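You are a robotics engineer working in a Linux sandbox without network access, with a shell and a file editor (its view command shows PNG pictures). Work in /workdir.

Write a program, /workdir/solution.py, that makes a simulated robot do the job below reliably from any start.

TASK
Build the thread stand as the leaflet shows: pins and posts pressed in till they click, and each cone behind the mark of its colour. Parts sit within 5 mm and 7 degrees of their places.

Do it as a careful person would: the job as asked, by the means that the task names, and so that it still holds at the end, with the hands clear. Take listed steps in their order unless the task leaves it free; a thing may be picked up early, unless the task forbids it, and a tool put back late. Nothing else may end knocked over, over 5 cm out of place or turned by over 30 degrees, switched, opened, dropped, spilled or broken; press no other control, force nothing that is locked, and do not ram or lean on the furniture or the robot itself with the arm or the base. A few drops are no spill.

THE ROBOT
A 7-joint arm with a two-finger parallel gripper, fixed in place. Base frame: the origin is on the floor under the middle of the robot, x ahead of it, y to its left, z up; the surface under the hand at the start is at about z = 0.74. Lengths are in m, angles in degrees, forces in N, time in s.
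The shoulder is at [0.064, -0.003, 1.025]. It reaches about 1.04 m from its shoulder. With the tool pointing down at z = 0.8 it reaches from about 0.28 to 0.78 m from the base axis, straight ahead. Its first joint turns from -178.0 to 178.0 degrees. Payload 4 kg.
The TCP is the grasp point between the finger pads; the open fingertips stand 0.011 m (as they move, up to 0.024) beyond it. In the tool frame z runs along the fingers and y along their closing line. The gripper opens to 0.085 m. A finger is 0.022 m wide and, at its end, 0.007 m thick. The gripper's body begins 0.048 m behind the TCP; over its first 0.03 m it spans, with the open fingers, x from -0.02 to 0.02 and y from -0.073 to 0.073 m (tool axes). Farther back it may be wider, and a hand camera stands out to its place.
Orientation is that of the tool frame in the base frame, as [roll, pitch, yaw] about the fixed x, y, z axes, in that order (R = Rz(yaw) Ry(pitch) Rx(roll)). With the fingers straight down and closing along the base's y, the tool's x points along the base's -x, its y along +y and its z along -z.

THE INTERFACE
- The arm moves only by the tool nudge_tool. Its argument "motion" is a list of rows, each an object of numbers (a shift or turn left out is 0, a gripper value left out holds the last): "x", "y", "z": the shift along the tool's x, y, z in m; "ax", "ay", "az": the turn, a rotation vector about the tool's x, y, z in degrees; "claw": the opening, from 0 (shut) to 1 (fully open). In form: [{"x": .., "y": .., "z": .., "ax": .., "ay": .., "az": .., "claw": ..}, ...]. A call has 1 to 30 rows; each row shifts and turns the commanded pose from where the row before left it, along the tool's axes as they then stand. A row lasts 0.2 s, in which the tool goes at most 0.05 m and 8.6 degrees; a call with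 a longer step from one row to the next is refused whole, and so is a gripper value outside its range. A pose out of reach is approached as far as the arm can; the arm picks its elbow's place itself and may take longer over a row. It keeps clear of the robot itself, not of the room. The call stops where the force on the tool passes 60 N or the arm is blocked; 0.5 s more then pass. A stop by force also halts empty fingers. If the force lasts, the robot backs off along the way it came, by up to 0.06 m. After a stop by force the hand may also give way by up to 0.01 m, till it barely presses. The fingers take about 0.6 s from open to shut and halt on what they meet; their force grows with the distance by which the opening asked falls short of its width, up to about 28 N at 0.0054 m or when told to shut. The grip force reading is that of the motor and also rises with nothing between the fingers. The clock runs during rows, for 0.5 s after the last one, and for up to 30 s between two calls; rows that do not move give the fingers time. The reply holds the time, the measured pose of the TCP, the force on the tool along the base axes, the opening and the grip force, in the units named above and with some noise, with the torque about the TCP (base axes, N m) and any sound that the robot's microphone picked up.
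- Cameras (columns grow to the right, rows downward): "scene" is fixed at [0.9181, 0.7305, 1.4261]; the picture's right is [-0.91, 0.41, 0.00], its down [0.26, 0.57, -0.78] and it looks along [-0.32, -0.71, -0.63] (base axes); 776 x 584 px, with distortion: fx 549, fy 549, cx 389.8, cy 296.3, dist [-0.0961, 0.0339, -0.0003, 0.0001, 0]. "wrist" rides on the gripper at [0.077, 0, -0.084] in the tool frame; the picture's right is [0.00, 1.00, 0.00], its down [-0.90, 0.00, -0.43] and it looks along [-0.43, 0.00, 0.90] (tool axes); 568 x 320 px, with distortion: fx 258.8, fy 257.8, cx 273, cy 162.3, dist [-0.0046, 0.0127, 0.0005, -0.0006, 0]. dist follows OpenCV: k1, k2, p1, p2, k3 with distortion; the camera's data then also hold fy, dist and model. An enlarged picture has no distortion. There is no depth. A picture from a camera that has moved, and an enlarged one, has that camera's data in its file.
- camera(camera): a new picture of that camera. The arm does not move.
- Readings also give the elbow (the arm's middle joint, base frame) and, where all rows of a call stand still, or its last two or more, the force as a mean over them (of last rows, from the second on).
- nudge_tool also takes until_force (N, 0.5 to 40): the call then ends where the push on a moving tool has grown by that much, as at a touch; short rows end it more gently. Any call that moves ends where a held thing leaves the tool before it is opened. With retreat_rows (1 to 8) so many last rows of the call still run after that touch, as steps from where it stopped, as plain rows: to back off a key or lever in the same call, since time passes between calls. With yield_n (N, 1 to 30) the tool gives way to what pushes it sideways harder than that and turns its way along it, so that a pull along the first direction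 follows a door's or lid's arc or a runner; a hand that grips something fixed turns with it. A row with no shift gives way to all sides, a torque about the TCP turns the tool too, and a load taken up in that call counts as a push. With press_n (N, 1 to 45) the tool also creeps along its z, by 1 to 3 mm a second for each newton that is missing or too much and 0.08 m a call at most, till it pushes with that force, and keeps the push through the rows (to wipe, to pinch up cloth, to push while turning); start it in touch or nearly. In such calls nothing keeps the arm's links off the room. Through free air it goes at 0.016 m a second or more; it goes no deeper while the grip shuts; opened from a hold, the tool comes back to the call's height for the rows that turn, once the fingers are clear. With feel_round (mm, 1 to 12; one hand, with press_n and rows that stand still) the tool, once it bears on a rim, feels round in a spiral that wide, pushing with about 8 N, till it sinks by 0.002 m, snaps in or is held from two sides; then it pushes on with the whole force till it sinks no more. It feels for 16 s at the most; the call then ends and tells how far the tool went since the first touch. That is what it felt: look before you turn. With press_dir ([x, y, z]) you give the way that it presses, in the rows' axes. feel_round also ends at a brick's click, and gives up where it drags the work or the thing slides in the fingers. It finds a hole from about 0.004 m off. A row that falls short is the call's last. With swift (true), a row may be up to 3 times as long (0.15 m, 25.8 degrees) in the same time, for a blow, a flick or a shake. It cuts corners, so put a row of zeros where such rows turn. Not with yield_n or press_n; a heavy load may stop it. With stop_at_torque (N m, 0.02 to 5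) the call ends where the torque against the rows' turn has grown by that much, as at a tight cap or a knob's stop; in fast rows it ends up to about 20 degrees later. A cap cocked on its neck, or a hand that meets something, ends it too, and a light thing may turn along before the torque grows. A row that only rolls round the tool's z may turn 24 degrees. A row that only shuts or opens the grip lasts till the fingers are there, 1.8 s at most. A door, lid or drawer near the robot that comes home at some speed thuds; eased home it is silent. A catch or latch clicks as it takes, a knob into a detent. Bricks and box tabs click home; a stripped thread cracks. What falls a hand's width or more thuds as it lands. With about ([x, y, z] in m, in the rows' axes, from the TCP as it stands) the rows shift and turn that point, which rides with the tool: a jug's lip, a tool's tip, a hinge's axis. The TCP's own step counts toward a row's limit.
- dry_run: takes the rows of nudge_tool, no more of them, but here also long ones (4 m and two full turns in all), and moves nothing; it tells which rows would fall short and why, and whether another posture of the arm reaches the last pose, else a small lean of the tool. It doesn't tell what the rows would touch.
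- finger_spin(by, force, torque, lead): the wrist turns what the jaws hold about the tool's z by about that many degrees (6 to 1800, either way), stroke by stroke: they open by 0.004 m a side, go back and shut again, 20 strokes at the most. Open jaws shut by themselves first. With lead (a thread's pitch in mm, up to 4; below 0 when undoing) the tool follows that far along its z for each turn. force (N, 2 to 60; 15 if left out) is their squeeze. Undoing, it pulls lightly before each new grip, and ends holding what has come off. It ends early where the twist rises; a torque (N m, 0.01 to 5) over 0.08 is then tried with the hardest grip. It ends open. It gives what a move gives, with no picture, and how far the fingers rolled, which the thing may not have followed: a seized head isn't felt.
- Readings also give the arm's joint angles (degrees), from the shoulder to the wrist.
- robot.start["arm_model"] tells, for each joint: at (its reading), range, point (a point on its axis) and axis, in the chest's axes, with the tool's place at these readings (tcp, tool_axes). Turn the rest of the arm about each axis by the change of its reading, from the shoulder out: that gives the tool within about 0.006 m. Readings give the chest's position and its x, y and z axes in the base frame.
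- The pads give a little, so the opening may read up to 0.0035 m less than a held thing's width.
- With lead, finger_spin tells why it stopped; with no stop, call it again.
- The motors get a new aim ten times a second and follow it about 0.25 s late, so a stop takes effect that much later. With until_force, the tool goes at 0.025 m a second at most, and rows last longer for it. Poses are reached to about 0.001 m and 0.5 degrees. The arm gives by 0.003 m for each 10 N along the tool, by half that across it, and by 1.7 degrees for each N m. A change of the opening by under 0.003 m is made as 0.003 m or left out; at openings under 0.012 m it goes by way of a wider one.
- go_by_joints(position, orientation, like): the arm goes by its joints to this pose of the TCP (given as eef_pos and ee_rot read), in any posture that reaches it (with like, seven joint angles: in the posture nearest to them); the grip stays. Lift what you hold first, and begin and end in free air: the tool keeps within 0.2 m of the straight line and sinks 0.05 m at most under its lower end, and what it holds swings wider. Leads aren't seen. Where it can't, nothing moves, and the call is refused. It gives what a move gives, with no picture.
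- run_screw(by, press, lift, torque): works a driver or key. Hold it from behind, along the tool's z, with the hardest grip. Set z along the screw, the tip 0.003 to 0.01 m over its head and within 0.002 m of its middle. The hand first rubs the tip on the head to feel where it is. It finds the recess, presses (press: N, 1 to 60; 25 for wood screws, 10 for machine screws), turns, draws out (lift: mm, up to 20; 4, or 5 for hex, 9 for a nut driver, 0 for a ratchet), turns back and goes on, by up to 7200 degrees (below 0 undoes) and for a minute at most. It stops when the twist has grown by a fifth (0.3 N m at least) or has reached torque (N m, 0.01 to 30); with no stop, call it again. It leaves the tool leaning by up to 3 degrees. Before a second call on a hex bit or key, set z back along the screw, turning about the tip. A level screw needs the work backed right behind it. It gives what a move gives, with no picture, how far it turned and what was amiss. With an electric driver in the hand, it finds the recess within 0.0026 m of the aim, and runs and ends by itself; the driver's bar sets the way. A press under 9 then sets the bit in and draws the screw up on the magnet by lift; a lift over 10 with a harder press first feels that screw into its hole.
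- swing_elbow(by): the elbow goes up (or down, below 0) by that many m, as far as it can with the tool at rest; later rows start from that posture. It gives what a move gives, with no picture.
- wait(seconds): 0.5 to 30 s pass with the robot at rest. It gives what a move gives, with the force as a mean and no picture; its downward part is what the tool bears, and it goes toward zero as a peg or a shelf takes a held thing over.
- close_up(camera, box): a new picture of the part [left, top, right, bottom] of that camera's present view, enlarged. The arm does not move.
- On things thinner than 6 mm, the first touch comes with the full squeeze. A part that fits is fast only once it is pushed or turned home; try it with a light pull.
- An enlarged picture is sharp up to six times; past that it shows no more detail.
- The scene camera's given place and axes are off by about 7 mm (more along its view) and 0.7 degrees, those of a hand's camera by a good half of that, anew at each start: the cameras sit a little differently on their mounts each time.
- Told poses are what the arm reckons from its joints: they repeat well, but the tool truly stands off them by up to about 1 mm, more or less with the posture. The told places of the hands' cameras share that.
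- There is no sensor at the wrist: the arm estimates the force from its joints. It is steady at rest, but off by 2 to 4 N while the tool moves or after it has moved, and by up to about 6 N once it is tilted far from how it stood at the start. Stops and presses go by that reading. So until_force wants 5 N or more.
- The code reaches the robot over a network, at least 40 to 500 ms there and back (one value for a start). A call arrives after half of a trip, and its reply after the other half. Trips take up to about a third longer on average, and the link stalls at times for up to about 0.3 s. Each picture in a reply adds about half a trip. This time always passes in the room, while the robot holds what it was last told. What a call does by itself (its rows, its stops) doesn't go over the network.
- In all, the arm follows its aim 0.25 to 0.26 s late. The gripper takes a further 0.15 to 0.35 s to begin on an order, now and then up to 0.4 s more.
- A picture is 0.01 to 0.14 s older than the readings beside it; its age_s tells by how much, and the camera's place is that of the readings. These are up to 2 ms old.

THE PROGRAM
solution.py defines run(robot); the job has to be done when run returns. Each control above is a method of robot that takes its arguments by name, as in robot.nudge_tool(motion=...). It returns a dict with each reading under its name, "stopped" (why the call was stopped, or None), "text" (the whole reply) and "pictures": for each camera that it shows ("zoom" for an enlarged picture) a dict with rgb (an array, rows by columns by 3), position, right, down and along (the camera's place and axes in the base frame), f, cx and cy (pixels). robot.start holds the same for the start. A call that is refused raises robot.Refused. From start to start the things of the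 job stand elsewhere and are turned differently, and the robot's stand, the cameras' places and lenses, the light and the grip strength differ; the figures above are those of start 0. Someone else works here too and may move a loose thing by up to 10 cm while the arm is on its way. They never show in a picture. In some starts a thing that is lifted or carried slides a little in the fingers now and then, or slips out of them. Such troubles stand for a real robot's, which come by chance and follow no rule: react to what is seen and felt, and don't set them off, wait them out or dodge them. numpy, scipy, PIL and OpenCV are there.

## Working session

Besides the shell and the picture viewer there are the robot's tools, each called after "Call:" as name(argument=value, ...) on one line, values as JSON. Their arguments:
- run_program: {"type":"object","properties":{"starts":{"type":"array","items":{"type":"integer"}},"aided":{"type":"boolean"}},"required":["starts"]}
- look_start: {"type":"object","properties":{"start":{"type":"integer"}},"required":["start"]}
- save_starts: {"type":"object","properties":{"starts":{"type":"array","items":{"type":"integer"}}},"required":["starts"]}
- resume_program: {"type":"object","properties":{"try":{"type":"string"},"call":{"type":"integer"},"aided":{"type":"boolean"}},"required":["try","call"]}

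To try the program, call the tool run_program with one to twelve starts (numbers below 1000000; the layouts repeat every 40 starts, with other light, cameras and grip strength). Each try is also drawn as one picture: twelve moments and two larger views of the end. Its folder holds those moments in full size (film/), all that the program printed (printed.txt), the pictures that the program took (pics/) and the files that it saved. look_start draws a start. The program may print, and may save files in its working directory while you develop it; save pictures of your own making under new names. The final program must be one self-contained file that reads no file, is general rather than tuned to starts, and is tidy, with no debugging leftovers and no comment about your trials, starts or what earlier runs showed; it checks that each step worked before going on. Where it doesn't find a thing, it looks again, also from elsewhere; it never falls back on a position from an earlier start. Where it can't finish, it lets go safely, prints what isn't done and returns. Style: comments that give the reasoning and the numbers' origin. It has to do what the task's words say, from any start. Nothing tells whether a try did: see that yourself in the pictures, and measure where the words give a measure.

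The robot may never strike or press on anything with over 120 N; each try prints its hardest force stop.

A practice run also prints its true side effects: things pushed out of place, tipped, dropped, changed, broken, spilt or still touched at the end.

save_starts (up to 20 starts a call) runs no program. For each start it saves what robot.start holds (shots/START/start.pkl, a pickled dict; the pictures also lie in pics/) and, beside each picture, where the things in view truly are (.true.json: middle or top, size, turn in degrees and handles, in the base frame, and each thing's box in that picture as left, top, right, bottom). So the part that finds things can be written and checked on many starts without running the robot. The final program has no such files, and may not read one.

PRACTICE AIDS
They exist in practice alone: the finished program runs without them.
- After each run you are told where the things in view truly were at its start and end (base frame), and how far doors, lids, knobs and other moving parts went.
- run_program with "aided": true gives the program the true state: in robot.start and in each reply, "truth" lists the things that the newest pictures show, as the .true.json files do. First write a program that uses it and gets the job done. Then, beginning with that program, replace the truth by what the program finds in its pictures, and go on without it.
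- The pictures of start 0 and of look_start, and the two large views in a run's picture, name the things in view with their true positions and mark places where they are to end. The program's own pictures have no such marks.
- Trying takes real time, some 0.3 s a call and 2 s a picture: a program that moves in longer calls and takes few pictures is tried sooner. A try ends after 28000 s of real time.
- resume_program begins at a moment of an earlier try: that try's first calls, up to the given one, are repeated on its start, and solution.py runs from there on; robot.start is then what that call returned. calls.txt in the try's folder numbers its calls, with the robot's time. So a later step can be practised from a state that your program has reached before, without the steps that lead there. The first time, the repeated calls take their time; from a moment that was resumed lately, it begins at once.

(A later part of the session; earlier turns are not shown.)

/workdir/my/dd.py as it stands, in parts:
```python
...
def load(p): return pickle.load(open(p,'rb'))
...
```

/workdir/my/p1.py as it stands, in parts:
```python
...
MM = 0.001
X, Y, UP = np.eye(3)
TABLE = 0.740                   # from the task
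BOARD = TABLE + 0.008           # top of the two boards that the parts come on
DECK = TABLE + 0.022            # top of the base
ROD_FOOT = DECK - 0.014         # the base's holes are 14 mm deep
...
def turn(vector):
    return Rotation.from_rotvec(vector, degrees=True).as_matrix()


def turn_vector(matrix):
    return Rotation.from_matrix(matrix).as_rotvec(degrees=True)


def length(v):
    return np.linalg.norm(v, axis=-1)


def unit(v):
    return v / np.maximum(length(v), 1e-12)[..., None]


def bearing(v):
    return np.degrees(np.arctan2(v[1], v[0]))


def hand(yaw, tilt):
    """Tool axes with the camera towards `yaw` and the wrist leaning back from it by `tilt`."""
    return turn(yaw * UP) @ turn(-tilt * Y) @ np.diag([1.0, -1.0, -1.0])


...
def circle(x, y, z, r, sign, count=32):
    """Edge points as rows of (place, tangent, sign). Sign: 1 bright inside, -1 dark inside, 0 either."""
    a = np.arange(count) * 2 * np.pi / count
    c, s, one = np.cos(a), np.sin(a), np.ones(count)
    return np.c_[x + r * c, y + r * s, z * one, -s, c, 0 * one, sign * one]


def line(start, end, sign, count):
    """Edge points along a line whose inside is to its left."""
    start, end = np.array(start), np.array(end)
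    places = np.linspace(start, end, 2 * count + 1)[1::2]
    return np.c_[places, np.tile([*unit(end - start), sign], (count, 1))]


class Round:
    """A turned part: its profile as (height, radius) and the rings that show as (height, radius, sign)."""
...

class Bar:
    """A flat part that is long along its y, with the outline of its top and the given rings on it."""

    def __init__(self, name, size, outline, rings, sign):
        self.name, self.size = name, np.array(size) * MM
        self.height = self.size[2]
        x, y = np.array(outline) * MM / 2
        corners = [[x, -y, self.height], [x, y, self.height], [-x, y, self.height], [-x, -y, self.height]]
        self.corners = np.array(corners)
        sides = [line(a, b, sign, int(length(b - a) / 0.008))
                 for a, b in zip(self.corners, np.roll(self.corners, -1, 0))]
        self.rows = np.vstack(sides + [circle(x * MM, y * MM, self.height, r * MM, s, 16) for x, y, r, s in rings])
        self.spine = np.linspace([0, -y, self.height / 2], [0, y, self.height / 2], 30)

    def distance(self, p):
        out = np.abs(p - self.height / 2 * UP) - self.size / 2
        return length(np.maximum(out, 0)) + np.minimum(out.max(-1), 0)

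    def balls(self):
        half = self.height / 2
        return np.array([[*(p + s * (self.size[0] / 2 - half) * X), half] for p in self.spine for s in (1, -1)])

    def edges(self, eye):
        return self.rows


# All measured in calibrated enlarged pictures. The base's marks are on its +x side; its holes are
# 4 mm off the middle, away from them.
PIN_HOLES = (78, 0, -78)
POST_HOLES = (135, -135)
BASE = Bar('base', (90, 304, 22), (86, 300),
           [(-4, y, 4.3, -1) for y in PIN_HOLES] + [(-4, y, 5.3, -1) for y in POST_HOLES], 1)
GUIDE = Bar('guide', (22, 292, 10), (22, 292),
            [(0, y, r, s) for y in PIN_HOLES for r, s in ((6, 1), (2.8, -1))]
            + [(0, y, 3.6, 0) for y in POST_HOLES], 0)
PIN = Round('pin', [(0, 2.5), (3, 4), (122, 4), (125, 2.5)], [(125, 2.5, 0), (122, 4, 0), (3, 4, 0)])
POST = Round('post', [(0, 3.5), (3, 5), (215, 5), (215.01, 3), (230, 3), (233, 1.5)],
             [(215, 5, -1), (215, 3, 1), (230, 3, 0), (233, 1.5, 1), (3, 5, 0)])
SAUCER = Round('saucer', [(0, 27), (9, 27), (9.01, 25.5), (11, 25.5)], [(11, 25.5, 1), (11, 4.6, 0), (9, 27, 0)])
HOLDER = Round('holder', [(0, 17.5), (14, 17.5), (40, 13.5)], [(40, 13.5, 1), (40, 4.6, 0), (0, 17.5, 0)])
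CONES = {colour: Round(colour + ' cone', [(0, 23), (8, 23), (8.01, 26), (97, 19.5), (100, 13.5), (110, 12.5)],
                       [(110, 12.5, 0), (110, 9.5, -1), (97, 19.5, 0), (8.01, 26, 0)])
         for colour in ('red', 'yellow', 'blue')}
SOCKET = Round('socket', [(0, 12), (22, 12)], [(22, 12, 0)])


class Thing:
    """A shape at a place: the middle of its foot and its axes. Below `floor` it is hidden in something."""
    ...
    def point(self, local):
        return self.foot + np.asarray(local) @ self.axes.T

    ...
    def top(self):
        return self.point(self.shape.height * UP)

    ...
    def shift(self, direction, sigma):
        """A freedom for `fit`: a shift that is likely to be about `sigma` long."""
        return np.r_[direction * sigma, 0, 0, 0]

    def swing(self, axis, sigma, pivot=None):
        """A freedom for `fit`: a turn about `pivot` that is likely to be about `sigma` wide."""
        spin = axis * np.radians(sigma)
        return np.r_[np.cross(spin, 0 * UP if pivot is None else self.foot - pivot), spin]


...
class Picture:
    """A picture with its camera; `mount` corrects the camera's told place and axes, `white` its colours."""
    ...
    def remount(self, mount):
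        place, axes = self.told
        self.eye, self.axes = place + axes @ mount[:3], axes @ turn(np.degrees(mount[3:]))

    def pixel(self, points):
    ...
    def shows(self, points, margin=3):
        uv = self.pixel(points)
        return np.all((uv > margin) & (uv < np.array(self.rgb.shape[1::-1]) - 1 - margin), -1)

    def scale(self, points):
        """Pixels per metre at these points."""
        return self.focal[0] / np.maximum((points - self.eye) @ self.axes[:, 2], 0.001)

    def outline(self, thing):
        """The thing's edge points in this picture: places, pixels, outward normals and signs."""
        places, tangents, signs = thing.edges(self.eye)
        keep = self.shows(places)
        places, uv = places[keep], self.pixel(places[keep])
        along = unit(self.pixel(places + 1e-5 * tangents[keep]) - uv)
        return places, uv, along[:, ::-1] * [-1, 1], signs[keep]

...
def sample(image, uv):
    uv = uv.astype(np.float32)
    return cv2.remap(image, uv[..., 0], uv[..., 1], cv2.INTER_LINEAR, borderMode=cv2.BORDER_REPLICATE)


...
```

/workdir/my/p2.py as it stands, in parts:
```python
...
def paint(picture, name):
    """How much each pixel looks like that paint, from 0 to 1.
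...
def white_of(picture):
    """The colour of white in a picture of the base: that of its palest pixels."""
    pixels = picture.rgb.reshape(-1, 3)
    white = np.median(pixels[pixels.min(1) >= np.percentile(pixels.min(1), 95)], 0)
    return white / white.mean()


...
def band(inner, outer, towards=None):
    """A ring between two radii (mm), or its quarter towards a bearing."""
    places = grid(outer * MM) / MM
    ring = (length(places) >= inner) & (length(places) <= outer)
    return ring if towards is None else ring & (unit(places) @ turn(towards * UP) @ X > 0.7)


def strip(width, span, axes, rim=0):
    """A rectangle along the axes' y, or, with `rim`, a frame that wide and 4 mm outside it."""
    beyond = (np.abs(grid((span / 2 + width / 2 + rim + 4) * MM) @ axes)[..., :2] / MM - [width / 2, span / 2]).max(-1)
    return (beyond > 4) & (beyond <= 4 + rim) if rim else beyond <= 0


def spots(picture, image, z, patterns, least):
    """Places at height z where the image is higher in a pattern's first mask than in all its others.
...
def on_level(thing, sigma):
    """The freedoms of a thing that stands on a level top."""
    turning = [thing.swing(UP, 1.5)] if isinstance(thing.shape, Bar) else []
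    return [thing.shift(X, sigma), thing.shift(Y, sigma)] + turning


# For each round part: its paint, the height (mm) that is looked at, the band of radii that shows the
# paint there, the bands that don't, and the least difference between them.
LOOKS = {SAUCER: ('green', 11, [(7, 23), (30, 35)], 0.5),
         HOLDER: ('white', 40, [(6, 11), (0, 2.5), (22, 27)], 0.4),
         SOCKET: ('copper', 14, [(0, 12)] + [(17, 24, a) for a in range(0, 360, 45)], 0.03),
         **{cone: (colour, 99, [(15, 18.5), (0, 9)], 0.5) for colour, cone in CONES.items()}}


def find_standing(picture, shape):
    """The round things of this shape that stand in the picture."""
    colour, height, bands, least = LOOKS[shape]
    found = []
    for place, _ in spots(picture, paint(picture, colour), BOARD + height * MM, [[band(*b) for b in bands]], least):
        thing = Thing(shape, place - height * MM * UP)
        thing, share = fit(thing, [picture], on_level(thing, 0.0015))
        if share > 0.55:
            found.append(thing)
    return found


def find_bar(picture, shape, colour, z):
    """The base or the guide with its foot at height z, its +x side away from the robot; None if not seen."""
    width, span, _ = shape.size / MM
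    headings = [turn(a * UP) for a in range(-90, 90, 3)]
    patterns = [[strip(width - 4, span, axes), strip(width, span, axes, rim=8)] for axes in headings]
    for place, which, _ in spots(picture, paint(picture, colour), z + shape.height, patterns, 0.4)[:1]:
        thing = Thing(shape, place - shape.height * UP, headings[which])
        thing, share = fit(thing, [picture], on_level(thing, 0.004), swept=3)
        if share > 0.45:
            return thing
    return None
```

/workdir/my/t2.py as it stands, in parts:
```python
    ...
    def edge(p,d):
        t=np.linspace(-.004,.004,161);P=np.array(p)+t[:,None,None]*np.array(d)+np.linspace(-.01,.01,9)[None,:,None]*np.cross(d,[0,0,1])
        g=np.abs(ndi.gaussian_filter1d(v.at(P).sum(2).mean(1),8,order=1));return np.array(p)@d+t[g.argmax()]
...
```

View /workdir/my/a.png

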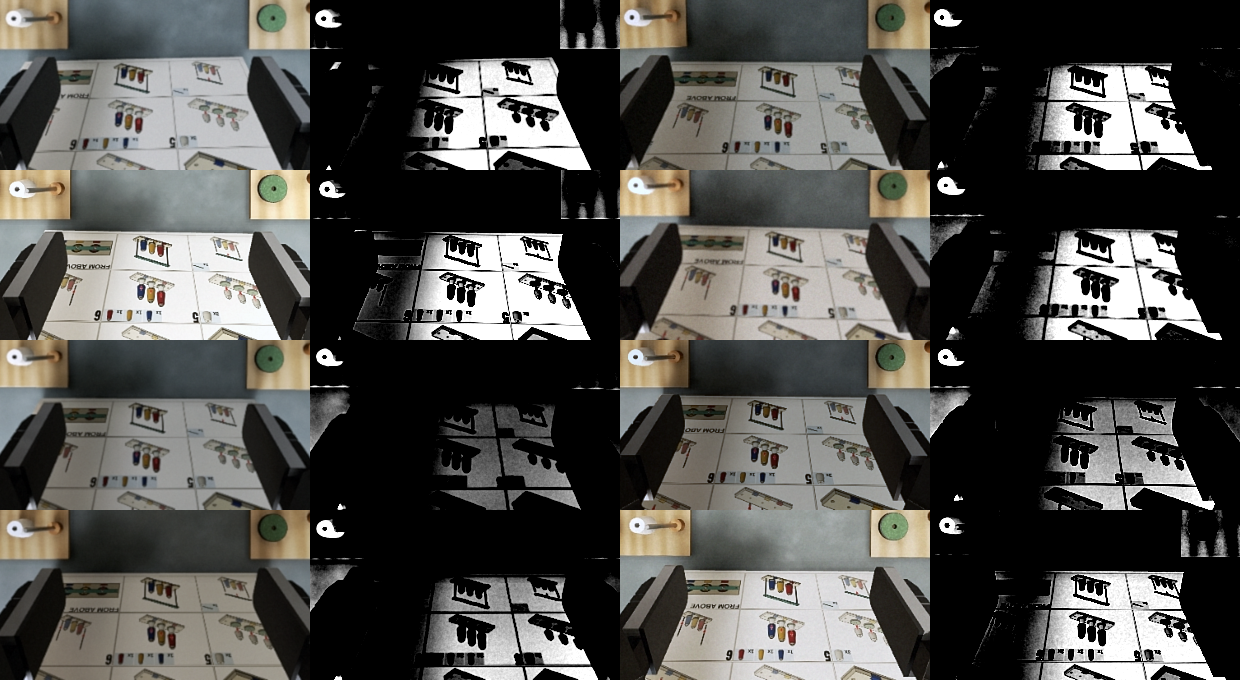

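```bash
cd /workdir/my; python - <<'E'
s=open('p1.py').read()
a=s.index('class Bar:'); b=s.index('# All measured in')
s=s[:a]+'''class Bar:
    """A flat part that is long along its y: its size, the size of its top, and edge points on that top."""

    def __init__(self, name, size, top, sign, details):
        self.name, self.size, self.details = name, np.array(size) * MM, np.vstack(details)
        self.height = self.size[2]
        x, y = np.array(top) * MM / 2
        corners = np.array([[x, -y, 0], [x, y, 0], [-x, y, 0], [-x, -y, 0]]) + self.height * UP
        self.sides = np.vstack([line(a, b, sign, int(length(b - a) / 0.008))
                                for a, b in zip(corners, np.roll(corners, -1, 0))])
        self.spine = np.linspace([0, -y, self.height / 2], [0, y, self.height / 2], 30)

    def distance(self, p):
        out = np.abs(p - self.height / 2 * UP) - self.size / 2
        return length(np.maximum(out, 0)) + np.minimum(out.max(-1), 0)

    def balls(self):
        half = self.height / 2
        return np.array([[*(p + s * (self.size[0] / 2 - half) * X), half] for p in self.spine for s in (1, -1)])

    def edges(self, eye):
        """A side whose wall shows is left out: there the wall's foot is the stronger edge."""
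        facing = (np.cross(self.sides[:, 3:6], UP) * unit(eye - self.sides[:, :3])).sum(1)
        return np.vstack([self.sides[facing < 0.03], self.details])


class Easel:
    """The leaflet on its easel, as a wedge that rises towards the robot from its lower edge."""
    name, height, slope = 'leaflet', 0.27, np.radians(62)

    def distance(self, p):
        face = p[..., 0] * np.sin(self.slope) + p[..., 2] * np.cos(self.slope)
        crest = np.hypot(np.maximum(p[..., 0] + self.height / np.tan(self.slope), 0), p[..., 2] - self.height)
        return np.maximum(np.where(p[..., 2] > self.height, crest, face), np.abs(p[..., 1]) - 0.31)


'''+s[b:]
a=s.index('PIN_HOLES ='); b=s.index('PIN = Round')
s=s[:a]+'''PIN_HOLES = (0.078, 0.0, -0.078)
POST_HOLES = (0.135, -0.135)
HOLE_ROW = -0.004
HOLES = {**{y: 4.3 for y in PIN_HOLES}, **{y: 5.3 for y in POST_HOLES}}       # radii
BASE = Bar('base', (90, 304, 22), (86, 300), 1,
           [circle(HOLE_ROW, y, 0.022, r * MM, -1, 16) for y, r in HOLES.items()]
           + [line([0.030, y + 0.016, 0.022], [0.030, y - 0.016, 0.022], -1, 6) for y in PIN_HOLES])
GUIDE = Bar('guide', (22, 292, 10), (22, 292), 0,
            [circle(0, y, 0.010, r * MM, 0, 16) for y in PIN_HOLES for r in (6, 2.8)]
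            + [circle(0, y, 0.010, 3.6 * MM, 0, 16) for y in POST_HOLES])
'''+s[b:]
s=s.replace("""SOCKET = Round('socket', [(0, 12), (22, 12)], [(22, 12, 0)])
""","""SOCKET = Round('socket', [(0, 12), (22, 12)], [(22, 12, 0)])
RODS = (PIN, POST)
""")
open('p1.py','w').write(s)

s=open('p2.py').read()
a=s.index('# For each round part')
s=s[:a]+'''# For each round part: its paint, the height (mm) that is looked at, the band of radii that shows the
# paint there, the bands that don't, and the least difference between them.
LOOKS = {**{cone: (colour, 99, [(15, 18.5), (0, 9)], 0.48) for colour, cone in CONES.items()},
         SAUCER: ('green', 11, [(7, 23), (30, 35)], 0.55),
         HOLDER: ('white', 40, [(6, 11), (0, 2.5), (22, 27)], 0.62),
         SOCKET: ('copper', 14, [(0, 12)] + [(17, 24, a) for a in range(0, 360, 45)], 0.15)}


def covered(picture, things):
    """The pixels that these things fill, with a margin of 4 pixels."""
    mask = np.zeros(picture.rgb.shape[:2], np.uint8)
    for thing in things:
        uv = picture.pixel(thing.point(thing.shape.balls()[:, :3]))
        hull = cv2.convexHull(np.clip(uv, -5000, 5000).astype(np.int32))
        cv2.fillConvexPoly(mask, hull, 1)
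        cv2.polylines(mask, [hull], True, 1, 8)
    return mask > 0


def find_standing(picture, shape, others):
    """The round things of this shape that stand in the picture, apart from the known `others`."""
    colour, height, bands, least = LOOKS[shape]
    image = paint(picture, colour) * ~covered(picture, others)
    found = spots(picture, image, BOARD + height * MM, [[band(*b) for b in bands]], least)
    return [Thing(shape, place - height * MM * UP) for place, _, _ in found]


def find_bar(picture, shape, colour, z):
    """The base or the guide with its foot at height z, its +x side away from the robot; None if not seen."""
    width, span, _ = shape.size / MM
    headings = [turn(a * UP) for a in range(-90, 90, 3)]
    patterns = [[strip(width - 4, span, axes), strip(width, span, axes, rim=8)] for axes in headings]
    for place, which, _ in spots(picture, paint(picture, colour), z + shape.height, patterns, 0.4)[:1]:
        thing = Thing(shape, place - shape.height * UP, headings[which])
        thing, share = fit(thing, [picture], on_level(thing, 0.004), swept=3)
        if share > 0.4 and picture.shows(thing.point(shape.spine)).all():
            return thing
    return None


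def find_leaflet(picture, base):
    """The leaflet's lower edge: the sharpest step from dark to pale on the way from the base to the robot."""
    xs = np.arange(base.foot[0] - 0.07, 0.3, -0.002)
    places = np.stack(np.meshgrid(xs, np.linspace(-0.05, 0.05, 21), [TABLE], indexing='ij'), -1)[:, :, 0]
    light = np.median(sample(picture.log, picture.pixel(places)).mean(2), 1)
    steps = [light[i:i + 8].mean() - light[max(i - 25, 0):i].max() for i in range(1, len(xs) - 8)]
    return Thing(Easel(), [xs[1 + np.argmax(steps)] + 0.004, 0, TABLE])


def read_marks(picture, base):
    """Which pin hole has which colour in front of it; empty if three marks aren't on the base's +x side."""
    places = base.point([[[0.036, y + along, BASE.height] for along in np.linspace(-0.01, 0.01, 9)] for y in PIN_HOLES])
    shares = {colour: sample(paint(picture, colour), picture.pixel(places)).mean(1) for colour in CONES}
    marks = {PIN_HOLES[share.argmax()]: colour for colour, share in shares.items() if share.max() > 0.4}
    return marks if len(marks) == len(CONES) else {}


def hole(base, y):
    """The mouth of one of the base's holes, as a thing that can be fitted."""
    radius = HOLES[y]
    return Thing(Round('hole', [(0, radius), (0.01, radius)], [(0.01, radius, -1)]),
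                 base.point([HOLE_ROW, y, BASE.height]))


def find_mount(pictures, base):
    """How the camera truly sits on the hand: so that all the pictures agree on where the base's holes are."""
    sightings = []
    for picture in pictures:
        seen, _ = fit(base, [picture], on_level(base, 0.004) + [base.shift(UP, 0.004)])
        for y in HOLES:
            mouth, share = fit(hole(seen, y), [picture], on_level(hole(seen, y), 0.001))
            if share > 0.7:
                sightings.append((picture, y, picture.pixel(mouth.foot)))
    if len(sightings) < 3 * len(pictures):
        return None

    def misses(unknowns):
        mount, (x, y, spin) = unknowns[:6], unknowns[6:]
        moved = base.moved(np.array([x, y, 0, 0, 0, spin]))
        for picture in pictures:
            picture.remount(mount)
        pixels = [p.pixel(moved.point([HOLE_ROW, y, BASE.height])) - uv for p, y, uv in sightings]
        # The task gives the mount to about 4 mm and 0.4 degrees; a hole is seen to about 0.2 pixels.
        return np.r_[np.ravel(pixels) / 0.2, mount[:3] / 0.004, mount[3:] / np.radians(0.4)]

    result = least_squares(misses, np.zeros(9), x_scale=MM, loss='soft_l1', f_scale=2)
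    return result.x[:6] if np.median(np.abs(result.fun)) < 2 else None
'''
open('p2.py','w').write(s)
E
cat > p3.py <<'E'


# ---------------------------------------------------------------- the arm

class Trouble(Exception):
    """A step did not go as planned."""


class Lost(Trouble):
    """The part has left the fingers."""


OPEN = 0.085


def fingertip(width):
    """How far the fingertips stand beyond the TCP: they swing on 57 mm links, from 24 mm shut to 11 mm open."""
    return 0.0245 - 0.0571 + np.sqrt(0.0571 ** 2 - (width / 2 - 0.005) ** 2)


def hand_balls(width):
    """The hand as balls (place in the tool frame, radius), from the task's figures and pictures of it."""
    tip, y, balls = fingertip(width), width / 2, []

    def add(start, end, radius, count):
        balls.extend([*p, radius] for p in np.linspace(start, end, count))

    for side in (1, -1):
        for x in (0.007, -0.007):
            add([x, side * (y + 0.004), tip - 0.004], [x, side * (y + 0.004), tip - 0.036], 0.004, 6)    # pad
            add([x, side * (y + 0.023), tip - 0.046],
                [x, side * (0.046 + 0.23 * width), -0.07 - 0.2 * width], 0.008, 6)                      # outer link
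            add([1.7 * x, side * (y + 0.008), tip - 0.046], [1.7 * x, side * 0.013, -0.075], 0.008, 6)   # inner link
        add([0, side * (y + 0.007), tip - 0.012], [0, side * (y + 0.012), tip - 0.04], 0.007, 4)        # finger
    add([0, -0.022, -0.068], [0, 0.022, -0.068], 0.02, 3)           # palm
    add([0, 0, -0.098], [0, 0, -0.135], 0.04, 3)                    # body
    add([0, 0, -0.16], [0, 0, -0.28], 0.046, 5)                     # wrist
    add([0, 0, -0.31], [0, 0, -0.31], 0.07, 1)
    add([0.085, 0, -0.099], [0.085, 0, -0.099], 0.023, 1)           # camera and its bracket
    add([0.05, 0, -0.105], [0.065, 0, -0.105], 0.011, 2)
    add([0.055, -0.03, -0.155], [0.055, 0.03, -0.155], 0.02, 4)
    add([-0.048, 0, -0.088], [-0.048, 0, -0.102], 0.02, 2)          # plug
    return np.array(balls)


def between(start, end, shares):
    """Poses on the straight way between two poses (place, axes)."""
    spin = turn_vector(start[1].T @ end[1])
    return [(start[0] + (end[0] - start[0]) * s, start[1] @ turn(spin * s)) for s in shares]


def steps_for(start, end, step, degrees):
    return int(max(length(end[0] - start[0]) / step, length(turn_vector(start[1].T @ end[1])) / degrees)) + 1


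class Arm:
    """Moves to poses in the base frame and takes pictures."""

    def __init__(self, robot):
        self.robot = robot
        self.holding = self.clicked = False
        self.mount, self.white = np.zeros(6), np.ones(3)
        reply = robot.camera(camera='wrist')
        self.read(reply)
        self.aim = self.place, self.axes
        self.lens = Picture(reply['pictures']['wrist'])
        self.lens_on_tool = self.axes.T @ (self.lens.eye - self.place), self.axes.T @ self.lens.axes
        model = robot.start['arm_model']
        shoulder, elbow, wrist = np.array(model['point'])[[1, 3, 5]]
        self.shoulder = np.array(robot.start['chest position']) + model['point'][0] + (shoulder - model['point'][0]) * UP
        self.arm_length = length(elbow - shoulder) + length(wrist - elbow)
        self.hand_length = length(wrist - model['tcp'])

    def read(self, reply):
        self.place = np.array(reply['eef_pos'])
        self.axes = Rotation.from_euler('xyz', reply['ee_rot'], degrees=True).as_matrix()
        self.force, self.width = np.array(reply['contact_force']), reply['width']
        self.clicked |= any(word in row for row in reply['text'].splitlines() if row.startswith('heard')
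                            for word in ('snap', 'click'))

    def spare_reach(self, place, axes):
        return self.arm_length - length(place - self.hand_length * axes[:, 2] - self.shoulder)

    def move(self, place, axes=None, step=0.04, width=None, touch=None, loaded=False):
        """Goes straight to the pose. With `touch` (N) it stops at a touch and tells whether there was one."""
        goal = np.array(place, float), self.aim[1] if axes is None else axes
        count = int(1.5 * steps_for(self.aim, goal, step, 7) + 0.5)     # easing makes the middle rows 1.5 times longer
        shares = np.linspace(0, 1, count + 1)
        poses = between(self.aim, goal, shares if touch else shares ** 2 * (3 - 2 * shares))
        rows = []
        for (p0, a0), (p1, a1) in zip(poses, poses[1:]):
            values = map(float, [*(a0.T @ (p1 - p0)), *turn_vector(a0.T @ a1)])
            rows.append(dict(zip(('x', 'y', 'z', 'ax', 'ay', 'az'), values)))
            if width is not None:
                rows[-1]['claw'] = min(width / OPEN, 1.0)
        for first in range(0, count, 30):
            reply = self.robot.nudge_tool(motion=rows[first:first + 30], **({'until_force': touch} if touch else {}))
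            self.read(reply)
            if reply['stopped']:
                break
        stopped = reply['stopped']
        if stopped:
            self.aim = self.place, self.axes
        elif loaded:
            self.aim = goal
        else:
            # Rows are relative, so the aim is reckoned; in free air the readings take out its drift.
            self.aim = between(goal, (self.place, self.axes), [0.4])[0]
        if self.holding and (self.width < self.holding - 0.006 or 'left the tool' in (stopped or '')):
            self.holding = False
            raise Lost('it slipped out of the fingers')
        if not (touch or loaded) and (stopped or length(self.place - goal[0]) > 0.008):
            self.aim = self.place, self.axes
            raise Trouble('the arm did not get there: ' + (stopped or 'it fell short'))
        return bool(stopped)

    def settle(self, place, axes):
        """Goes to the pose and takes up the half millimetre by which the arm stops short."""
        self.move(place, axes, step=0.015)
        for _ in range(3):
            if length((place - self.place)[:2]) < 0.0003 and length(turn_vector(axes.T @ self.axes)) < 0.2:
                break
            self.aim = self.place, self.axes
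            self.move(place, axes, loaded=True)

    def grip(self, width):
        self.holding = False
        self.read(self.robot.nudge_tool(motion=[{'claw': min(width / OPEN, 1.0)}]))

    def unfold(self):
        """From any starting posture to one with the elbow up and every joint mid-range, high over the table."""
        self.move([*self.place[:2], max(self.place[2], 1.15)], width=OPEN, loaded=True)
        angles = Rotation.from_matrix(hand(0, 25)).as_euler('xyz', degrees=True)
        self.read(self.robot.go_by_joints(position=[0.58, 0, 1.15], orientation=list(angles),
                                          like=[0, 15, 0, 80, 0, 60, 0]))
        self.aim = self.place, self.axes

    def picture(self, box=None):
        if box is None:
            data = self.robot.camera(camera='wrist')['pictures']['wrist']
        else:
            data = self.robot.close_up(camera='wrist', box=[int(round(v)) for v in box])['pictures']['zoom']
        return Picture(data, self.mount, self.white)

    def close_up(self, points, margin):
        """An enlarged picture that shows these points and `margin` around them."""
        self.lens.told = self.place + self.axes @ self.lens_on_tool[0], self.axes @ self.lens_on_tool[1]
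        self.lens.remount(self.mount)
        points = np.atleast_2d(points)
        uv, pad = self.lens.pixel(points), margin * self.lens.scale(points)[:, None]
        size = np.array(self.lens.rgb.shape[1::-1])
        low, high = np.clip((uv - pad).min(0), 0, size), np.clip((uv + pad).max(0), 0, size)
        half = size / 2 * np.clip(((high - low) / size).max(), 1 / 6, 1)        # sharp up to six times
        middle = np.clip((low + high) / 2, half, size - half)
        return self.picture([*(middle - half), *(middle + half)])
E
cat > p4.py <<'E'


# ---------------------------------------------------------------- the job

# How each part is held: the height over its foot and the depth behind the fingertips at which its axis
# crosses the pads, and the hand's tilts, best first. Saucers and holders need 30 degrees, so that their
# pin passes between the gripper's body and the camera; holders are taken by their straight lower end.
GRIPS = {PIN: (0.100, 0.024, (15, 28, 40)),
         POST: (0.202, 0.024, (20, 32, 8)),
         SAUCER: (0.010, 0.010, (30, 40)),
         HOLDER: (0.022, 0.014, (30, 42)),
         GUIDE: (0.004, 0.008, (15, 25)),
         **{cone: (0.085, 0.014, (25, 12, 38)) for cone in CONES.values()}}
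WIDTHS = {PIN: 0.008, POST: 0.010, SAUCER: 0.054, HOLDER: 0.035, GUIDE: 0.022,
          **{cone: 0.043 for cone in CONES.values()}}
# The height of each part's foot on the stand, and the height at which it first meets its hole or rod.
PIN_TOP, POST_TOP = ROD_FOOT + PIN.height, ROD_FOOT + POST.height
SEATS = {PIN: (ROD_FOOT, DECK), POST: (ROD_FOOT, DECK), SAUCER: (DECK, PIN_TOP),
         HOLDER: (DECK + SAUCER.height, PIN_TOP), GUIDE: (ROD_FOOT + 0.215, POST_TOP),
         **{cone: (DECK + SAUCER.height, PIN_TOP) for cone in CONES.values()}}
GUIDE_REST = BOARD + 0.008      # the guide comes on two blocks

HOVER = 0.06                    # over a grasp: the fingertips are then clear of the part's top
STATIONS = [(0.55, 0.0), (0.55, 0.28), (0.55, -0.28)]       # their views cover what the arm can reach
FARTHER_STATIONS = [(0.63, 0.18), (0.63, -0.18), (0.48, 0.42), (0.48, -0.42)]
SURVEY_HEIGHT = 1.14
SURVEY_BOX = (95, 0, 473, 213)  # the part of the view that the open fingers leave free
WORK_X = 0.69                   # with the base here, the arm reaches over the posts with its wrist upright
PECKS = [0 * X] + [turn(a * UP) @ X * r for r, turns in ((0.002, range(0, 360, 90)), (0.004, range(0, 360, 45)))
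                   for a in turns]          # the chamfers catch from 1.8 mm off


def opening(shape):
    """Wide enough for errors and, round a rod, for the camera to see it between the fingers."""
    return max(WIDTHS[shape] + 0.014, 0.04)


def upright(axis):
    """The least turn that stands this axis up."""
    normal = np.cross(axis, UP)
    return turn(unit(normal) * np.degrees(np.arctan2(length(normal), axis[2])))


class Builder:
    def __init__(self, robot):
        self.arm = Arm(robot)
        self.base = self.leaflet = None
        self.loose = []         # what stands about on the table
        self.built = []         # (shape, hole) of what is on the stand
        self.held = None        # the part in the hand, in the tool frame
        self.origin = None      # the tool's pose when it took that part

    # ---- keeping clear

    def seat(self, shape, y):
        """The part as it belongs on the stand; its floor is the top of what is stacked around it."""
        foot = self.base.point([HOLE_ROW, y, SEATS[shape][0] - TABLE])
        around = [SEATS[s][0] + s.height for s, at in self.built if at == y and s not in (shape, GUIDE)]
        floor = max(around + [DECK]) if shape in RODS else 0
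        return Thing(shape, foot, self.base.axes, floor)

    def clearance(self, poses, balls, ignore=None):
        """The least distance between the balls, carried through the poses, and the things on the table."""
        places = np.array([place + balls[:, :3] @ axes.T for place, axes in poses])
        things = self.loose + [self.seat(*part) for part in self.built] + [self.base, self.leaflet]
        return min([(t.distance(places) - balls[:, 3]).min() for t in things if t is not None and t is not ignore]
                   + [1.0])

    def travel(self, place, axes, width=None):
        """Up, over and down, as low as is clear. Nothing overhangs here, so rising is always safe."""
        arm = self.arm
        place, start = np.array(place, float), (arm.place, arm.axes)
        balls = np.vstack([hand_balls(arm.width), hand_balls(width or arm.width)])
        if self.held:
            part = self.held.shape.balls()
            part[:, :3] = self.held.point(part[:, :3])
            balls = np.vstack([balls, part, part - [*(arm.axes[2] * 0.015), 0]])     # it may slide down a little
        for margin, inwards in itertools.product((0.018, 0.01, 0.003), (0, 0.06, 0.12)):
            for z in np.arange(min(start[0][2], place[2]), 1.25, 0.015):
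                up = np.r_[start[0][:2], max(z, start[0][2])], start[1]
                over = np.r_[place[:2], max(z, place[2])], axes
                middle, middle_axes = between(up, over, [0.5])[0]
                way = [up, (middle - inwards * X, middle_axes), over] if inwards else [up, over]
                poses = [p for a, b in zip(way, way[1:])
                         for p in between(a, b, np.linspace(0, 1, steps_for(a, b, 0.015, 5) + 1))]
                if min(arm.spare_reach(*pose) for pose in way) < 0.005:
                    break
                if self.clearance(poses, balls) > margin:
                    for pose in way + [(place, axes)]:
                        if pose is over or steps_for(arm.aim, pose, 0.002, 1) > 1:
                            arm.move(*pose, width=None if pose is up else width)
                    return
        raise Trouble('there is no clear way')

    # ---- finding things

    def view_from(self, station):
        self.travel([*station, SURVEY_HEIGHT], hand(0, 25), None if self.held else OPEN)      # looks straight down
        return self.arm.picture(SURVEY_BOX)

    def find_base(self):
        for station in STATIONS + FARTHER_STATIONS:
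            picture = self.view_from(station)
            if self.base is None:
                self.arm.white = self.arm.white * white_of(picture)
                picture = self.arm.picture(SURVEY_BOX)
            base = find_bar(picture, BASE, 'white', TABLE)
            if base is None:
                continue
            turned = Thing(BASE, base.foot, base.axes @ turn(180 * UP))
            if self.base is None and not read_marks(picture, base) and not read_marks(picture, turned):
                continue
            if not read_marks(picture, base) if self.base is None else base.axes[:, 0] @ self.base.axes[:, 0] < 0:
                base = turned
            self.base, _ = fit(base, [picture], on_level(base, 0.002))
            return picture
        raise Trouble('the base was not found')

    def calibrate(self, first):
        """Looks at the base from near and far and from both sides; the side views pass over the posts."""
        pictures = [first]
        for yaw, tilt, offset in ((0, 25, (-0.05, 0, 0.14)), (0, 10, (-0.08, 0, 0.24)),
                                  (55, 35, (-0.04, -0.04, 0.28)), (-55, 35, (-0.04, 0.04, 0.28))):
            self.travel(self.base.foot + offset, hand(yaw, tilt))
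            pictures.append(self.arm.close_up(self.base.point(BASE.sides[:, :3]), 0.01))
        mount = find_mount(pictures, self.base)
        if mount is None:
            raise Trouble('the holes of the base were not seen well enough to calibrate the camera')
        self.arm.mount = mount
        self.base, _ = fit(self.base, pictures, on_level(self.base, 0.003))
        self.marks = read_marks(pictures[1], self.base) or read_marks(first, self.base)

    def check_base(self, pictures):
        """Follows the base if it has shifted a little; tells whether it is still about there."""
        base, share = fit(self.base, pictures, on_level(self.base, 0.002))
        if share > 0.4:
            self.base = base
        return share > 0.4

    def measure_rod(self, shape, foot, picture):
        """A rod in the socket or hole at `foot`, in which it can lean by 5 degrees."""
        rod = Thing(shape, foot, floor=foot[2] + SOCKET.height)
        pivot = foot + 0.011 * UP
        return fit(rod, [picture], [rod.swing(X, 2, pivot), rod.swing(Y, 2, pivot)] + on_level(rod, 0.0003))

    def survey(self, station):
        """Renews what is known about the loose things in view of the station."""
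        picture = self.view_from(station)
        self.loose = [t for t in self.loose if t.shape in RODS + (SOCKET,)
                      or not picture.shows(np.vstack([t.point(t.shape.spine), t.top]), 25).all()]
        guide = None if self.count(GUIDE) else find_bar(picture, GUIDE, 'teal', GUIDE_REST)
        self.loose += [guide] if guide else []
        for shape in LOOKS:
            others = [t for t in self.loose if t.shape not in RODS] + [self.seat(*part) for part in self.built]
            for thing in find_standing(picture, shape, others + [self.base]):
                if shape is not SOCKET:
                    self.loose.append(thing)
                elif self.count(PIN) < len(PIN_HOLES) or self.count(POST) < len(POST_HOLES):
                    self.examine_socket(thing)

    def examine_socket(self, socket):
        """Makes sure that this is a socket, and sees what stands in it."""
        picture = self.arm.close_up([socket.foot, socket.foot + PIN.height * UP], 0.025)
        socket, share = fit(socket, [picture], on_level(socket, 0.003))
        if share > 0.55:
            rod, share = max((self.measure_rod(shape, socket.foot, picture) for shape in RODS), key=lambda r: r[1])
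            self.loose += [socket, rod] if share > 0.55 else [socket]

    def count(self, shape):
        return sum(t.shape is shape for t in self.loose) + sum(s is shape for s, _ in self.built)

    def candidates(self, shape):
        """The loose parts of this shape; if none is known, it looks for one from everywhere."""
        for station in STATIONS[::-1] + FARTHER_STATIONS:
            if any(t.shape is shape for t in self.loose):
                break
            self.survey(station)
        return [t for t in self.loose if t.shape is shape]

    # ---- the base

    def draw_base_near(self):
        """Hooks the open fingers over the base's far side and slides it to where the arm can build on it."""
        arm = self.arm

        def hook(x, y, height):
            # As upright as the arm reaches, since leaning fingers climb onto the base.
            tilt = max(np.degrees(np.arcsin((x - arm.shoulder[0] - arm.arm_length + 0.035) / arm.hand_length)), -2)
            axes = hand(0, tilt)
            return np.array([x, y, TABLE + height + 0.011 * (abs(axes[2, 0]) - axes[2, 2])]), axes

        for _ in range(3):
            self.travel(self.base.foot + [-0.05, 0, 0.16], hand(0, 25), OPEN)
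            if not self.check_base([arm.picture()]):
                self.find_base()
            x, y, _ = self.base.foot
            if x < WORK_X + 0.012:
                return
            side = BASE.size[0] / 2
            self.travel(*hook(x + side + 0.02, y, 0.045), OPEN)
            if not arm.move(*hook(x + side + 0.02, y, 0.003), step=0.015, touch=8):
                for goal in np.linspace(x + side + 0.008, WORK_X + side, 4):
                    arm.move(*hook(goal, y, 0.003 if goal > x + side else 0.0), step=0.008, loaded=True)
                arm.move(arm.place + 0.008 * X, step=0.01, loaded=True)
                self.base.foot[0] = arm.place[0] - side - 0.019
            arm.move(arm.place + 0.05 * UP, loaded=True)
        raise Trouble('the base did not come within reach')

    # ---- taking a part

    def grasps(self, part):
        """Tool poses that hold the part, each with how unhandy it is."""
        height, depth, tilts = GRIPS[part.shape]
        tip = fingertip(WIDTHS[part.shape])
        if part.shape is GUIDE:
            frames = [part.axes @ turn(a * UP) for a in (90, -90)]
        else:
            frames = [upright(part.axes[:, 2]).T @ turn(a * UP) for a in range(-105, 106, 15)]
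        for (rank, tilt), frame in itertools.product(enumerate(tilts), frames):
            axes = frame @ hand(0, tilt)
            place = part.point(height * UP) - (tip - depth) * axes[:, 2]
            lowest = (place + tip * axes[:, 2])[2] - 0.011 * abs(axes[2, 0])
            support = BOARD if part.foot[2] > BOARD - 0.004 else TABLE
            place[2] += max(support + 0.0012 - lowest, 0)       # fingertips that touch the board would drag it
            off_line = abs(bearing(turn(-bearing(part.foot) * UP) @ frame[:, 0]))
            if abs(bearing(frame[:, 0])) < 110:
                yield place, axes, 0.003 * rank + 0.00003 * off_line

    def best_pose(self, options, widths, rise, ignore=None):
        """Of (place, axes, cost), the one that is most in the clear and in reach on its way down by `rise`."""
        balls = np.vstack([hand_balls(w) for w in widths])
        best = None
        for place, axes, cost in options:
            spare = self.arm.spare_reach(place + (rise + 0.02) * UP, axes)
            if spare > 0.008:
                poses = [(place + z * UP, axes) for z in np.linspace(0, rise, int(rise / 0.015) + 2)]
                room = self.clearance(poses, balls, ignore)
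                worth = min(room, 0.012) + 0.1 * min(spare, 0.04) - cost
                if room > 0.001 and (best is None or worth > best[0]):
                    best = worth, place, axes
        return best

    def plan_grasp(self, part):
        widths = opening(part.shape), WIDTHS[part.shape]
        return self.best_pose(self.grasps(part), widths, HOVER, ignore=part)

    def measure_loose(self, part):
        """The part as a close look shows it; None if it isn't there."""
        if part.shape in RODS:
            picture = self.arm.close_up([part.foot + SOCKET.height * UP, part.top], 0.014)
            socket = Thing(SOCKET, part.foot)
            socket, share = fit(socket, [picture], on_level(socket, 0.002))
            seen, share = self.measure_rod(part.shape, (socket if share > 0.45 else part).foot, picture)
            return seen if share > 0.55 else None
        picture = self.arm.close_up(part.point(part.shape.balls()[:, :3]), 0.015)
        freedoms = on_level(part, 0.004) + [part.shift(UP, 0.003), part.swing(X, 0.3), part.swing(Y, 0.3)]
        seen, share = fit(part, [picture], freedoms)
        return seen if share > 0.6 else None

    def fetch(self, shape):
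        """Takes up a part of this shape."""
        arm = self.arm
        plans = [(self.plan_grasp(part), part) for part in self.candidates(shape)]
        if not any(plan for plan, _ in plans):
            raise Trouble('the hand cannot get at one' if plans else 'none was found')
        (_, place, axes), part = max((p for p in plans if p[0]), key=lambda p: p[0][0])
        for _ in range(4):
            self.travel(place + HOVER * UP, axes, opening(shape))
            seen = self.measure_loose(part)
            self.loose.remove(part)
            if seen is None:
                raise Trouble('it is no longer where it was')
            self.loose.append(seen)
            shifted, part = length(seen.top - part.top), seen
            if shifted < 0.004:
                break
            # It may still be on the move, and may now stand near something else.
            _, place, axes = self.plan_grasp(part) or (0, place, axes)
        else:
            raise Trouble('it keeps moving')
        place, axes, _ = min(self.grasps(part), key=lambda g: length(turn_vector(g[1].T @ axes)))
        arm.move(place + HOVER * UP, axes)
        self.loose.remove(part)
        if arm.move(place, step=0.007, touch=7) and arm.place[2] > place[2] + 0.004:
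            raise Trouble('the fingers met something on the way down')
        arm.grip(0)
        if abs(arm.width - WIDTHS[shape]) > 0.0035:
            raise Trouble('the fingers did not close on it')
        arm.holding, self.origin = arm.width, (arm.place, arm.axes)
        # The pads centre the part between them and square it to themselves.
        foot, axes = arm.axes.T @ (part.foot - arm.place), arm.axes.T @ part.axes
        square = (Rotation.align_vectors(axes[:, [2]].T * [1, 0, 1], axes[:, [2]].T)[0]).as_matrix()
        self.held = Thing(shape, foot * [1, 0, 1], square @ axes)
        arm.move(arm.place + 0.035 * part.axes[:, 2], step=0.01, loaded=True)

    def carried(self):
        arm = self.arm
        return Thing(self.held.shape, arm.place + arm.axes @ self.held.foot, arm.axes @ self.held.axes)

    def measure_held(self):
        """Sees how the part sits in the fingers now: it can slide down and swing between the pads."""
        arm, part = self.arm, self.carried()
        picture = arm.close_up(part.point(part.shape.balls()[:, :3]), 0.012)
        across = arm.axes[:, 1]
        freedoms = [part.shift(UP, 0.008), part.shift(np.cross(across, UP), 0.001), part.shift(across, 0.0004),
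                    part.swing(across, 1.0, arm.place), part.swing(np.cross(across, UP), 0.1, arm.place)]
        part, share = fit(part, [picture], freedoms + ([part.swing(UP, 0.5)] if part.shape is GUIDE else []))
        if share > 0.45:
            self.held = Thing(part.shape, arm.axes.T @ (part.foot - arm.place), arm.axes.T @ part.axes)

    # ---- putting it on the stand

    def pose_for(self, foot, axes, heading=None):
        """The tool pose nearest to `axes` that has the held part upright on `foot`, and its y along `heading`."""
        axes = upright(axes @ self.held.axes[:, 2]) @ axes
        if heading is not None:
            axes = turn(((bearing(heading) - bearing(axes @ self.held.axes[:, 1]) + 90) % 180 - 90) * UP) @ axes
        return foot - axes @ self.held.foot, axes

    def plan_release(self, y):
        """The tool's axes in which the hand has most room to lower the part on its seat and to open."""
        shape = self.held.shape
        foot, axes = self.seat(shape, y).foot, self.arm.axes
        heading = self.base.axes[:, 1] if shape is GUIDE else None
        level = upright(axes @ self.held.axes[:, 2]) @ axes
        level = turn(-bearing(-level[:, 1] @ turn(-90 * UP)) * UP) @ level
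        yaws = (-90, 90) if shape is GUIDE else range(-60, 61, 10)
        options = [(*self.pose_for(foot, turn(yaw * UP) @ level, heading), 0.00006 * abs(yaw) + 1e-6 * yaw)
                   for yaw in yaws]
        rise = SEATS[shape][1] - SEATS[shape][0] + 0.02
        best = self.best_pose(options, (opening(shape), WIDTHS[shape]), rise)
        if best is None:
            raise Trouble('the hand has no room at its place')
        return best[2]

    def sight(self, target_of, y, axes, aside):
        """Holds the part beside and over a hole or a rod's tip and measures that; gives its middle."""
        arm, shape = self.arm, self.held.shape
        for _ in range(2):
            middle = self.base.point([HOLE_ROW, y, SEATS[shape][1] - TABLE])
            self.travel(*self.pose_for(middle + aside + 0.035 * UP, axes))
            if self.check_base([arm.picture()]) and length(self.base.point([HOLE_ROW, y, 0])[:2] - middle[:2]) < 0.01:
                break
            self.find_base()
        target = target_of(y)
        freedoms = on_level(target, 0.0006)
        if target.shape in RODS:
            freedoms = [target.swing(X, 0.4), target.swing(Y, 0.4)] + on_level(target, 0.0005)
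        seen, share = fit(target, [arm.close_up(target.top, 0.012)], freedoms)
        return (seen if share > 0.45 else target).top

    def line_up(self, y):
        """Measures the held part and what it goes on or in; gives the tool's pose at which they meet."""
        shape, axes = self.held.shape, self.plan_release(y)
        outward = unit(axes[:, 0] * [1, 1, 0])
        if shape is GUIDE:
            aside = -0.04 * outward - 0.035 * unit(self.base.foot * [1, 1, 0])
            ends = [self.sight(lambda at: self.seat(POST, at), at, axes, aside) for at in POST_HOLES]
            self.measure_held()
            return self.pose_for(np.mean(ends, 0), axes, ends[0] - ends[1])
        target_of = (lambda at: hole(self.base, at)) if shape in RODS else (lambda at: self.seat(PIN, at))
        middle = self.sight(target_of, y, axes, -(shape.r.max() + 0.014) * outward)
        self.measure_held()
        return self.pose_for(middle, axes)

    def insert(self, y):
        """Lowers the held part on its seat by touch; if it lands on a rim, it feels round for the way in."""
        arm, shape = self.arm, self.held.shape
        meeting, axes = self.line_up(y)
        depth = SEATS[shape][1] - SEATS[shape][0]
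        arm.move(meeting + 0.03 * UP, axes)
        arm.clicked = False
        for peck in PECKS:
            arm.settle(meeting + peck + 0.006 * UP, axes)
            for _ in range(2):      # the force estimate drifts, so a stop on the way down gets a second go
                arm.move(meeting + peck - (depth + 0.008) * UP, step=0.007, touch=6)
                sunk = meeting[2] - arm.place[2]
                if not 0.007 < sunk < depth - 0.007:
                    break
            if sunk > 0.007 or arm.clicked:
                break
            arm.move([*arm.place[:2], meeting[2] + 0.006], step=0.007, loaded=True)
        else:
            raise Trouble('it does not find its way in')
        if shape in RODS:
            self.press()
        elif sunk < depth - 0.007:
            raise Trouble('it sticks on the way down')

    def press(self):
        """Pushes the rod in steps of about 3 N till it clicks, against the arm's drift under the load."""
        arm = self.arm
        start = arm.place
        while not arm.clicked and arm.force[2] < 45 and arm.aim[0][2] > start[2] - 0.045:
            drift = (arm.place - start) * [1, 1, 0]
            arm.move(arm.aim[0] - 0.8 * drift - 0.0025 * UP, step=0.005, loaded=True)
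        arm.move([*start[:2], arm.place[2]], step=0.01, loaded=True)
        if not arm.clicked:
            raise Trouble('it does not click')

    def let_go(self):
        """Opens and rises straight up till the fingers are clear of the part and of its pin."""
        arm, part = self.arm, self.carried()
        self.held = None
        arm.grip(opening(part.shape))
        arm.move([*arm.place[:2], max(part.top[2], SEATS[part.shape][1]) + 0.04], step=0.02, loaded=True)

    def is_seated(self, shape, y):
        """Looks whether the part is on its seat, to within 4 mm."""
        part = self.seat(shape, y)
        above = np.r_[part.foot[:2], max(part.top[2], SEATS[shape][1]) + (0.09 if shape is GUIDE else 0.05)]
        self.travel(above - 0.01 * X, hand(0, 25), opening(shape))
        picture = self.arm.close_up(part.point(shape.balls()[:, :3]), 0.01)
        freedoms = [part.shift(UP, 0.004)] + on_level(part, 0.0005 if shape in RODS else 0.001)
        seen, share = fit(part, [picture], freedoms, swept=3)
        return share > 0.5 and length(seen.top - part.top) < 0.004

    def install(self, shape, y):
        """Puts one part on the stand, starting afresh from whatever a mishap has left."""
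        arm = self.arm
        for _ in range(7):
            try:
                if self.held is None:
                    self.fetch(shape)
                self.insert(y)
                self.let_go()
                if not self.is_seated(shape, y):
                    raise Trouble('it is not on its seat')
                self.built.append((shape, y))
                return
            except Trouble as trouble:
                print(f'{shape.name}: {trouble}; trying again')
                if not arm.holding:
                    self.held = None
                    arm.grip(opening(shape))
                arm.move([*arm.place[:2], arm.place[2] + 0.04], step=0.02, loaded=True)
                if self.held is None:
                    self.survey(min(STATIONS, key=lambda s: length(s - arm.place[:2])))
        raise Trouble(f'the {shape.name} could not be put in place')

    def steps(self):
        """The leaflet's steps in their order. The far post goes first, so that none is carried over another."""
        return ([(shape, y) for shape in (PIN, SAUCER, HOLDER) for y in PIN_HOLES]
                + [(CONES[self.marks[y]], y) for y in PIN_HOLES[::-1]]
                + [(POST, y) for y in POST_HOLES] + [(GUIDE, 0.0)])

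    def build(self):
        self.arm.unfold()
        first = self.find_base()
        self.leaflet = find_leaflet(self.arm.picture(), self.base)
        self.calibrate(first)
        for station in STATIONS[::-1][:2]:
            self.survey(station)
        self.draw_base_near()
        for shape, y in self.steps():
            self.install(shape, y)
        self.travel([*STATIONS[0], SURVEY_HEIGHT], hand(0, 25))


def run(robot):
    builder = Builder(robot)
    try:
        builder.build()
        print('The thread stand is built.')
    except Trouble as trouble:
        print('Not finished:', trouble)
E
cat > dev.py <<'E'


# ======== DEV ONLY ========
import pickle, time, traceback, os, sys
np.set_printoptions(precision=4, suppress=True, linewidth=200)
_L = open('log.txt', 'w'); _S = dict(n=0, truth=[], t=0, pic=0, calls=0)
def _log(*a): print('%5.0f c%d' % (_S['t'], _S['calls']), *a, file=_L, flush=True)
_SH = {'spool pin': PIN, 'tall post': POST, 'felted saucer': SAUCER, 'cone holder': HOLDER, 'thread guide': GUIDE, 'thread stand base': BASE, **{c + ' overlocker cone': s for c, s in CONES.items()}}
class _Spy:
    def __init__(s, r): s.r = r; s.start = r.start; s.Refused = r.Refused
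    def __getattr__(s, k):
        def f(**a):
            o = getattr(s.r, k)(**a); _S['calls'] += 1
            _S['t'] = o.get('t', _S['t']); _S['truth'] = o.get('truth', _S['truth'])
            h = [l for l in o['text'].split('\n') if l.startswith('heard')]
            if (o.get('stopped') or h) and 'eef_pos' in o: _log('   .', (o['stopped'] or '')[:60], h or '', o['eef_pos'], 'F', o['contact_force'], 'w', o['width'])
            return o
        return f
def _err(t):
    c = t.point(t.shape.height / 2 * UP)
    T = [k for k in _S['truth'] if _SH.get(k['name']) is t.shape]
    if not T: return ''
    k = min(T, key=lambda k: length(c - k['centre']))
    return 'err %s tilt %s' % (((c - k['centre']) * 1e3).round(1), k['tilt'])
_fit = fit
def fit(thing, pictures, freedoms, swept=2):
    t, q = _fit(thing, pictures, freedoms, swept); who = sys._getframe(1).f_code.co_name
    if who not in ('find_mount',):
        _S['n'] += 1
        _log(' f%d' % _S['n'], who, t.shape.name, 'q %.2f' % q, t.foot, 'd', ((t.top - thing.top) * 1e3).round(1), 'lean %.1f' % t.lean, _err(t))
        p = pictures[-1]; im = np.ascontiguousarray(np.clip(p.rgb, 0, 255).astype(np.uint8)[:, :, ::-1])
        for u in p.outline(t)[1]: cv2.circle(im, tuple(int(v * 16) for v in u), 10, (255, 0, 255), -1, cv2.LINE_AA, 4)
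        os.makedirs('f', exist_ok=True); cv2.imwrite('f/%d.jpg' % _S['n'], im)
        pickle.dump((thing.shape.name, thing.foot, thing.axes, thing.floor, np.array(freedoms), swept, [(p.data, p.mount_, p.white_) for p in pictures[-1:]], _S['truth'], who), open('f/%d.pkl' % _S['n'], 'wb'))
    return t, q
_pi = Picture.__init__
def _pinit(s, data, mount=np.zeros(6), white=np.ones(3)): _pi(s, data, mount, white); s.data, s.mount_, s.white_ = data, mount, white
Picture.__init__ = _pinit
def _wrap(name, show=lambda b, r: ''):
    f = getattr(Builder, name)
    def g(b, *a, **k):
        t0 = time.process_time()
        try: r = f(b, *a, **k)
        except Trouble as e:
            if not getattr(e, 'seen', 0): _log('!!', name, e, b.arm.place); e.seen = 1
            raise
        _log(name, *[getattr(x, 'name', x) for x in a if not callable(x)][:2], show(b, r), 'cpu %.1f' % (time.process_time() - t0)); return r
    setattr(Builder, name, g)
_wrap('install'); _wrap('calibrate', lambda b, r: (b.arm.mount, b.marks, b.leaflet.foot)); _wrap('draw_base_near', lambda b, r: b.base.foot)
_wrap('survey', lambda b, r: ' '.join('%s(%.0f,%.0f)' % (t.shape.name[:3], *t.foot[:2] * 1e3) for t in b.loose))
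_wrap('fetch', lambda b, r: 'yaw %.0f w %.4f' % (bearing(b.arm.axes[:, 0]), b.arm.width)); _wrap('insert', lambda b, r: 'yaw %.0f %s' % (bearing(b.arm.axes[:, 0]), _err(b.carried())))
_run = run
def run(robot):
    try: _run(_Spy(robot))
    except Exception: traceback.print_exc(file=_L); _L.flush(); print(traceback.format_exc()[-500:])
E
cat > mk.sh <<'E'
cd /workdir/my; cat p1.py p2.py p3.py p4.py > final.py; if [ "$1" = final ]; then cp final.py ../solution.py; else cat final.py dev.py > ../solution.py; fi; python -m py_compile ../solution.py; rm -rf ../__pycache__
E
sh mk.sh; df -h /workdir | tail -1
```

```text
/dev/vda        252G  1.9G   80G   3% /
```

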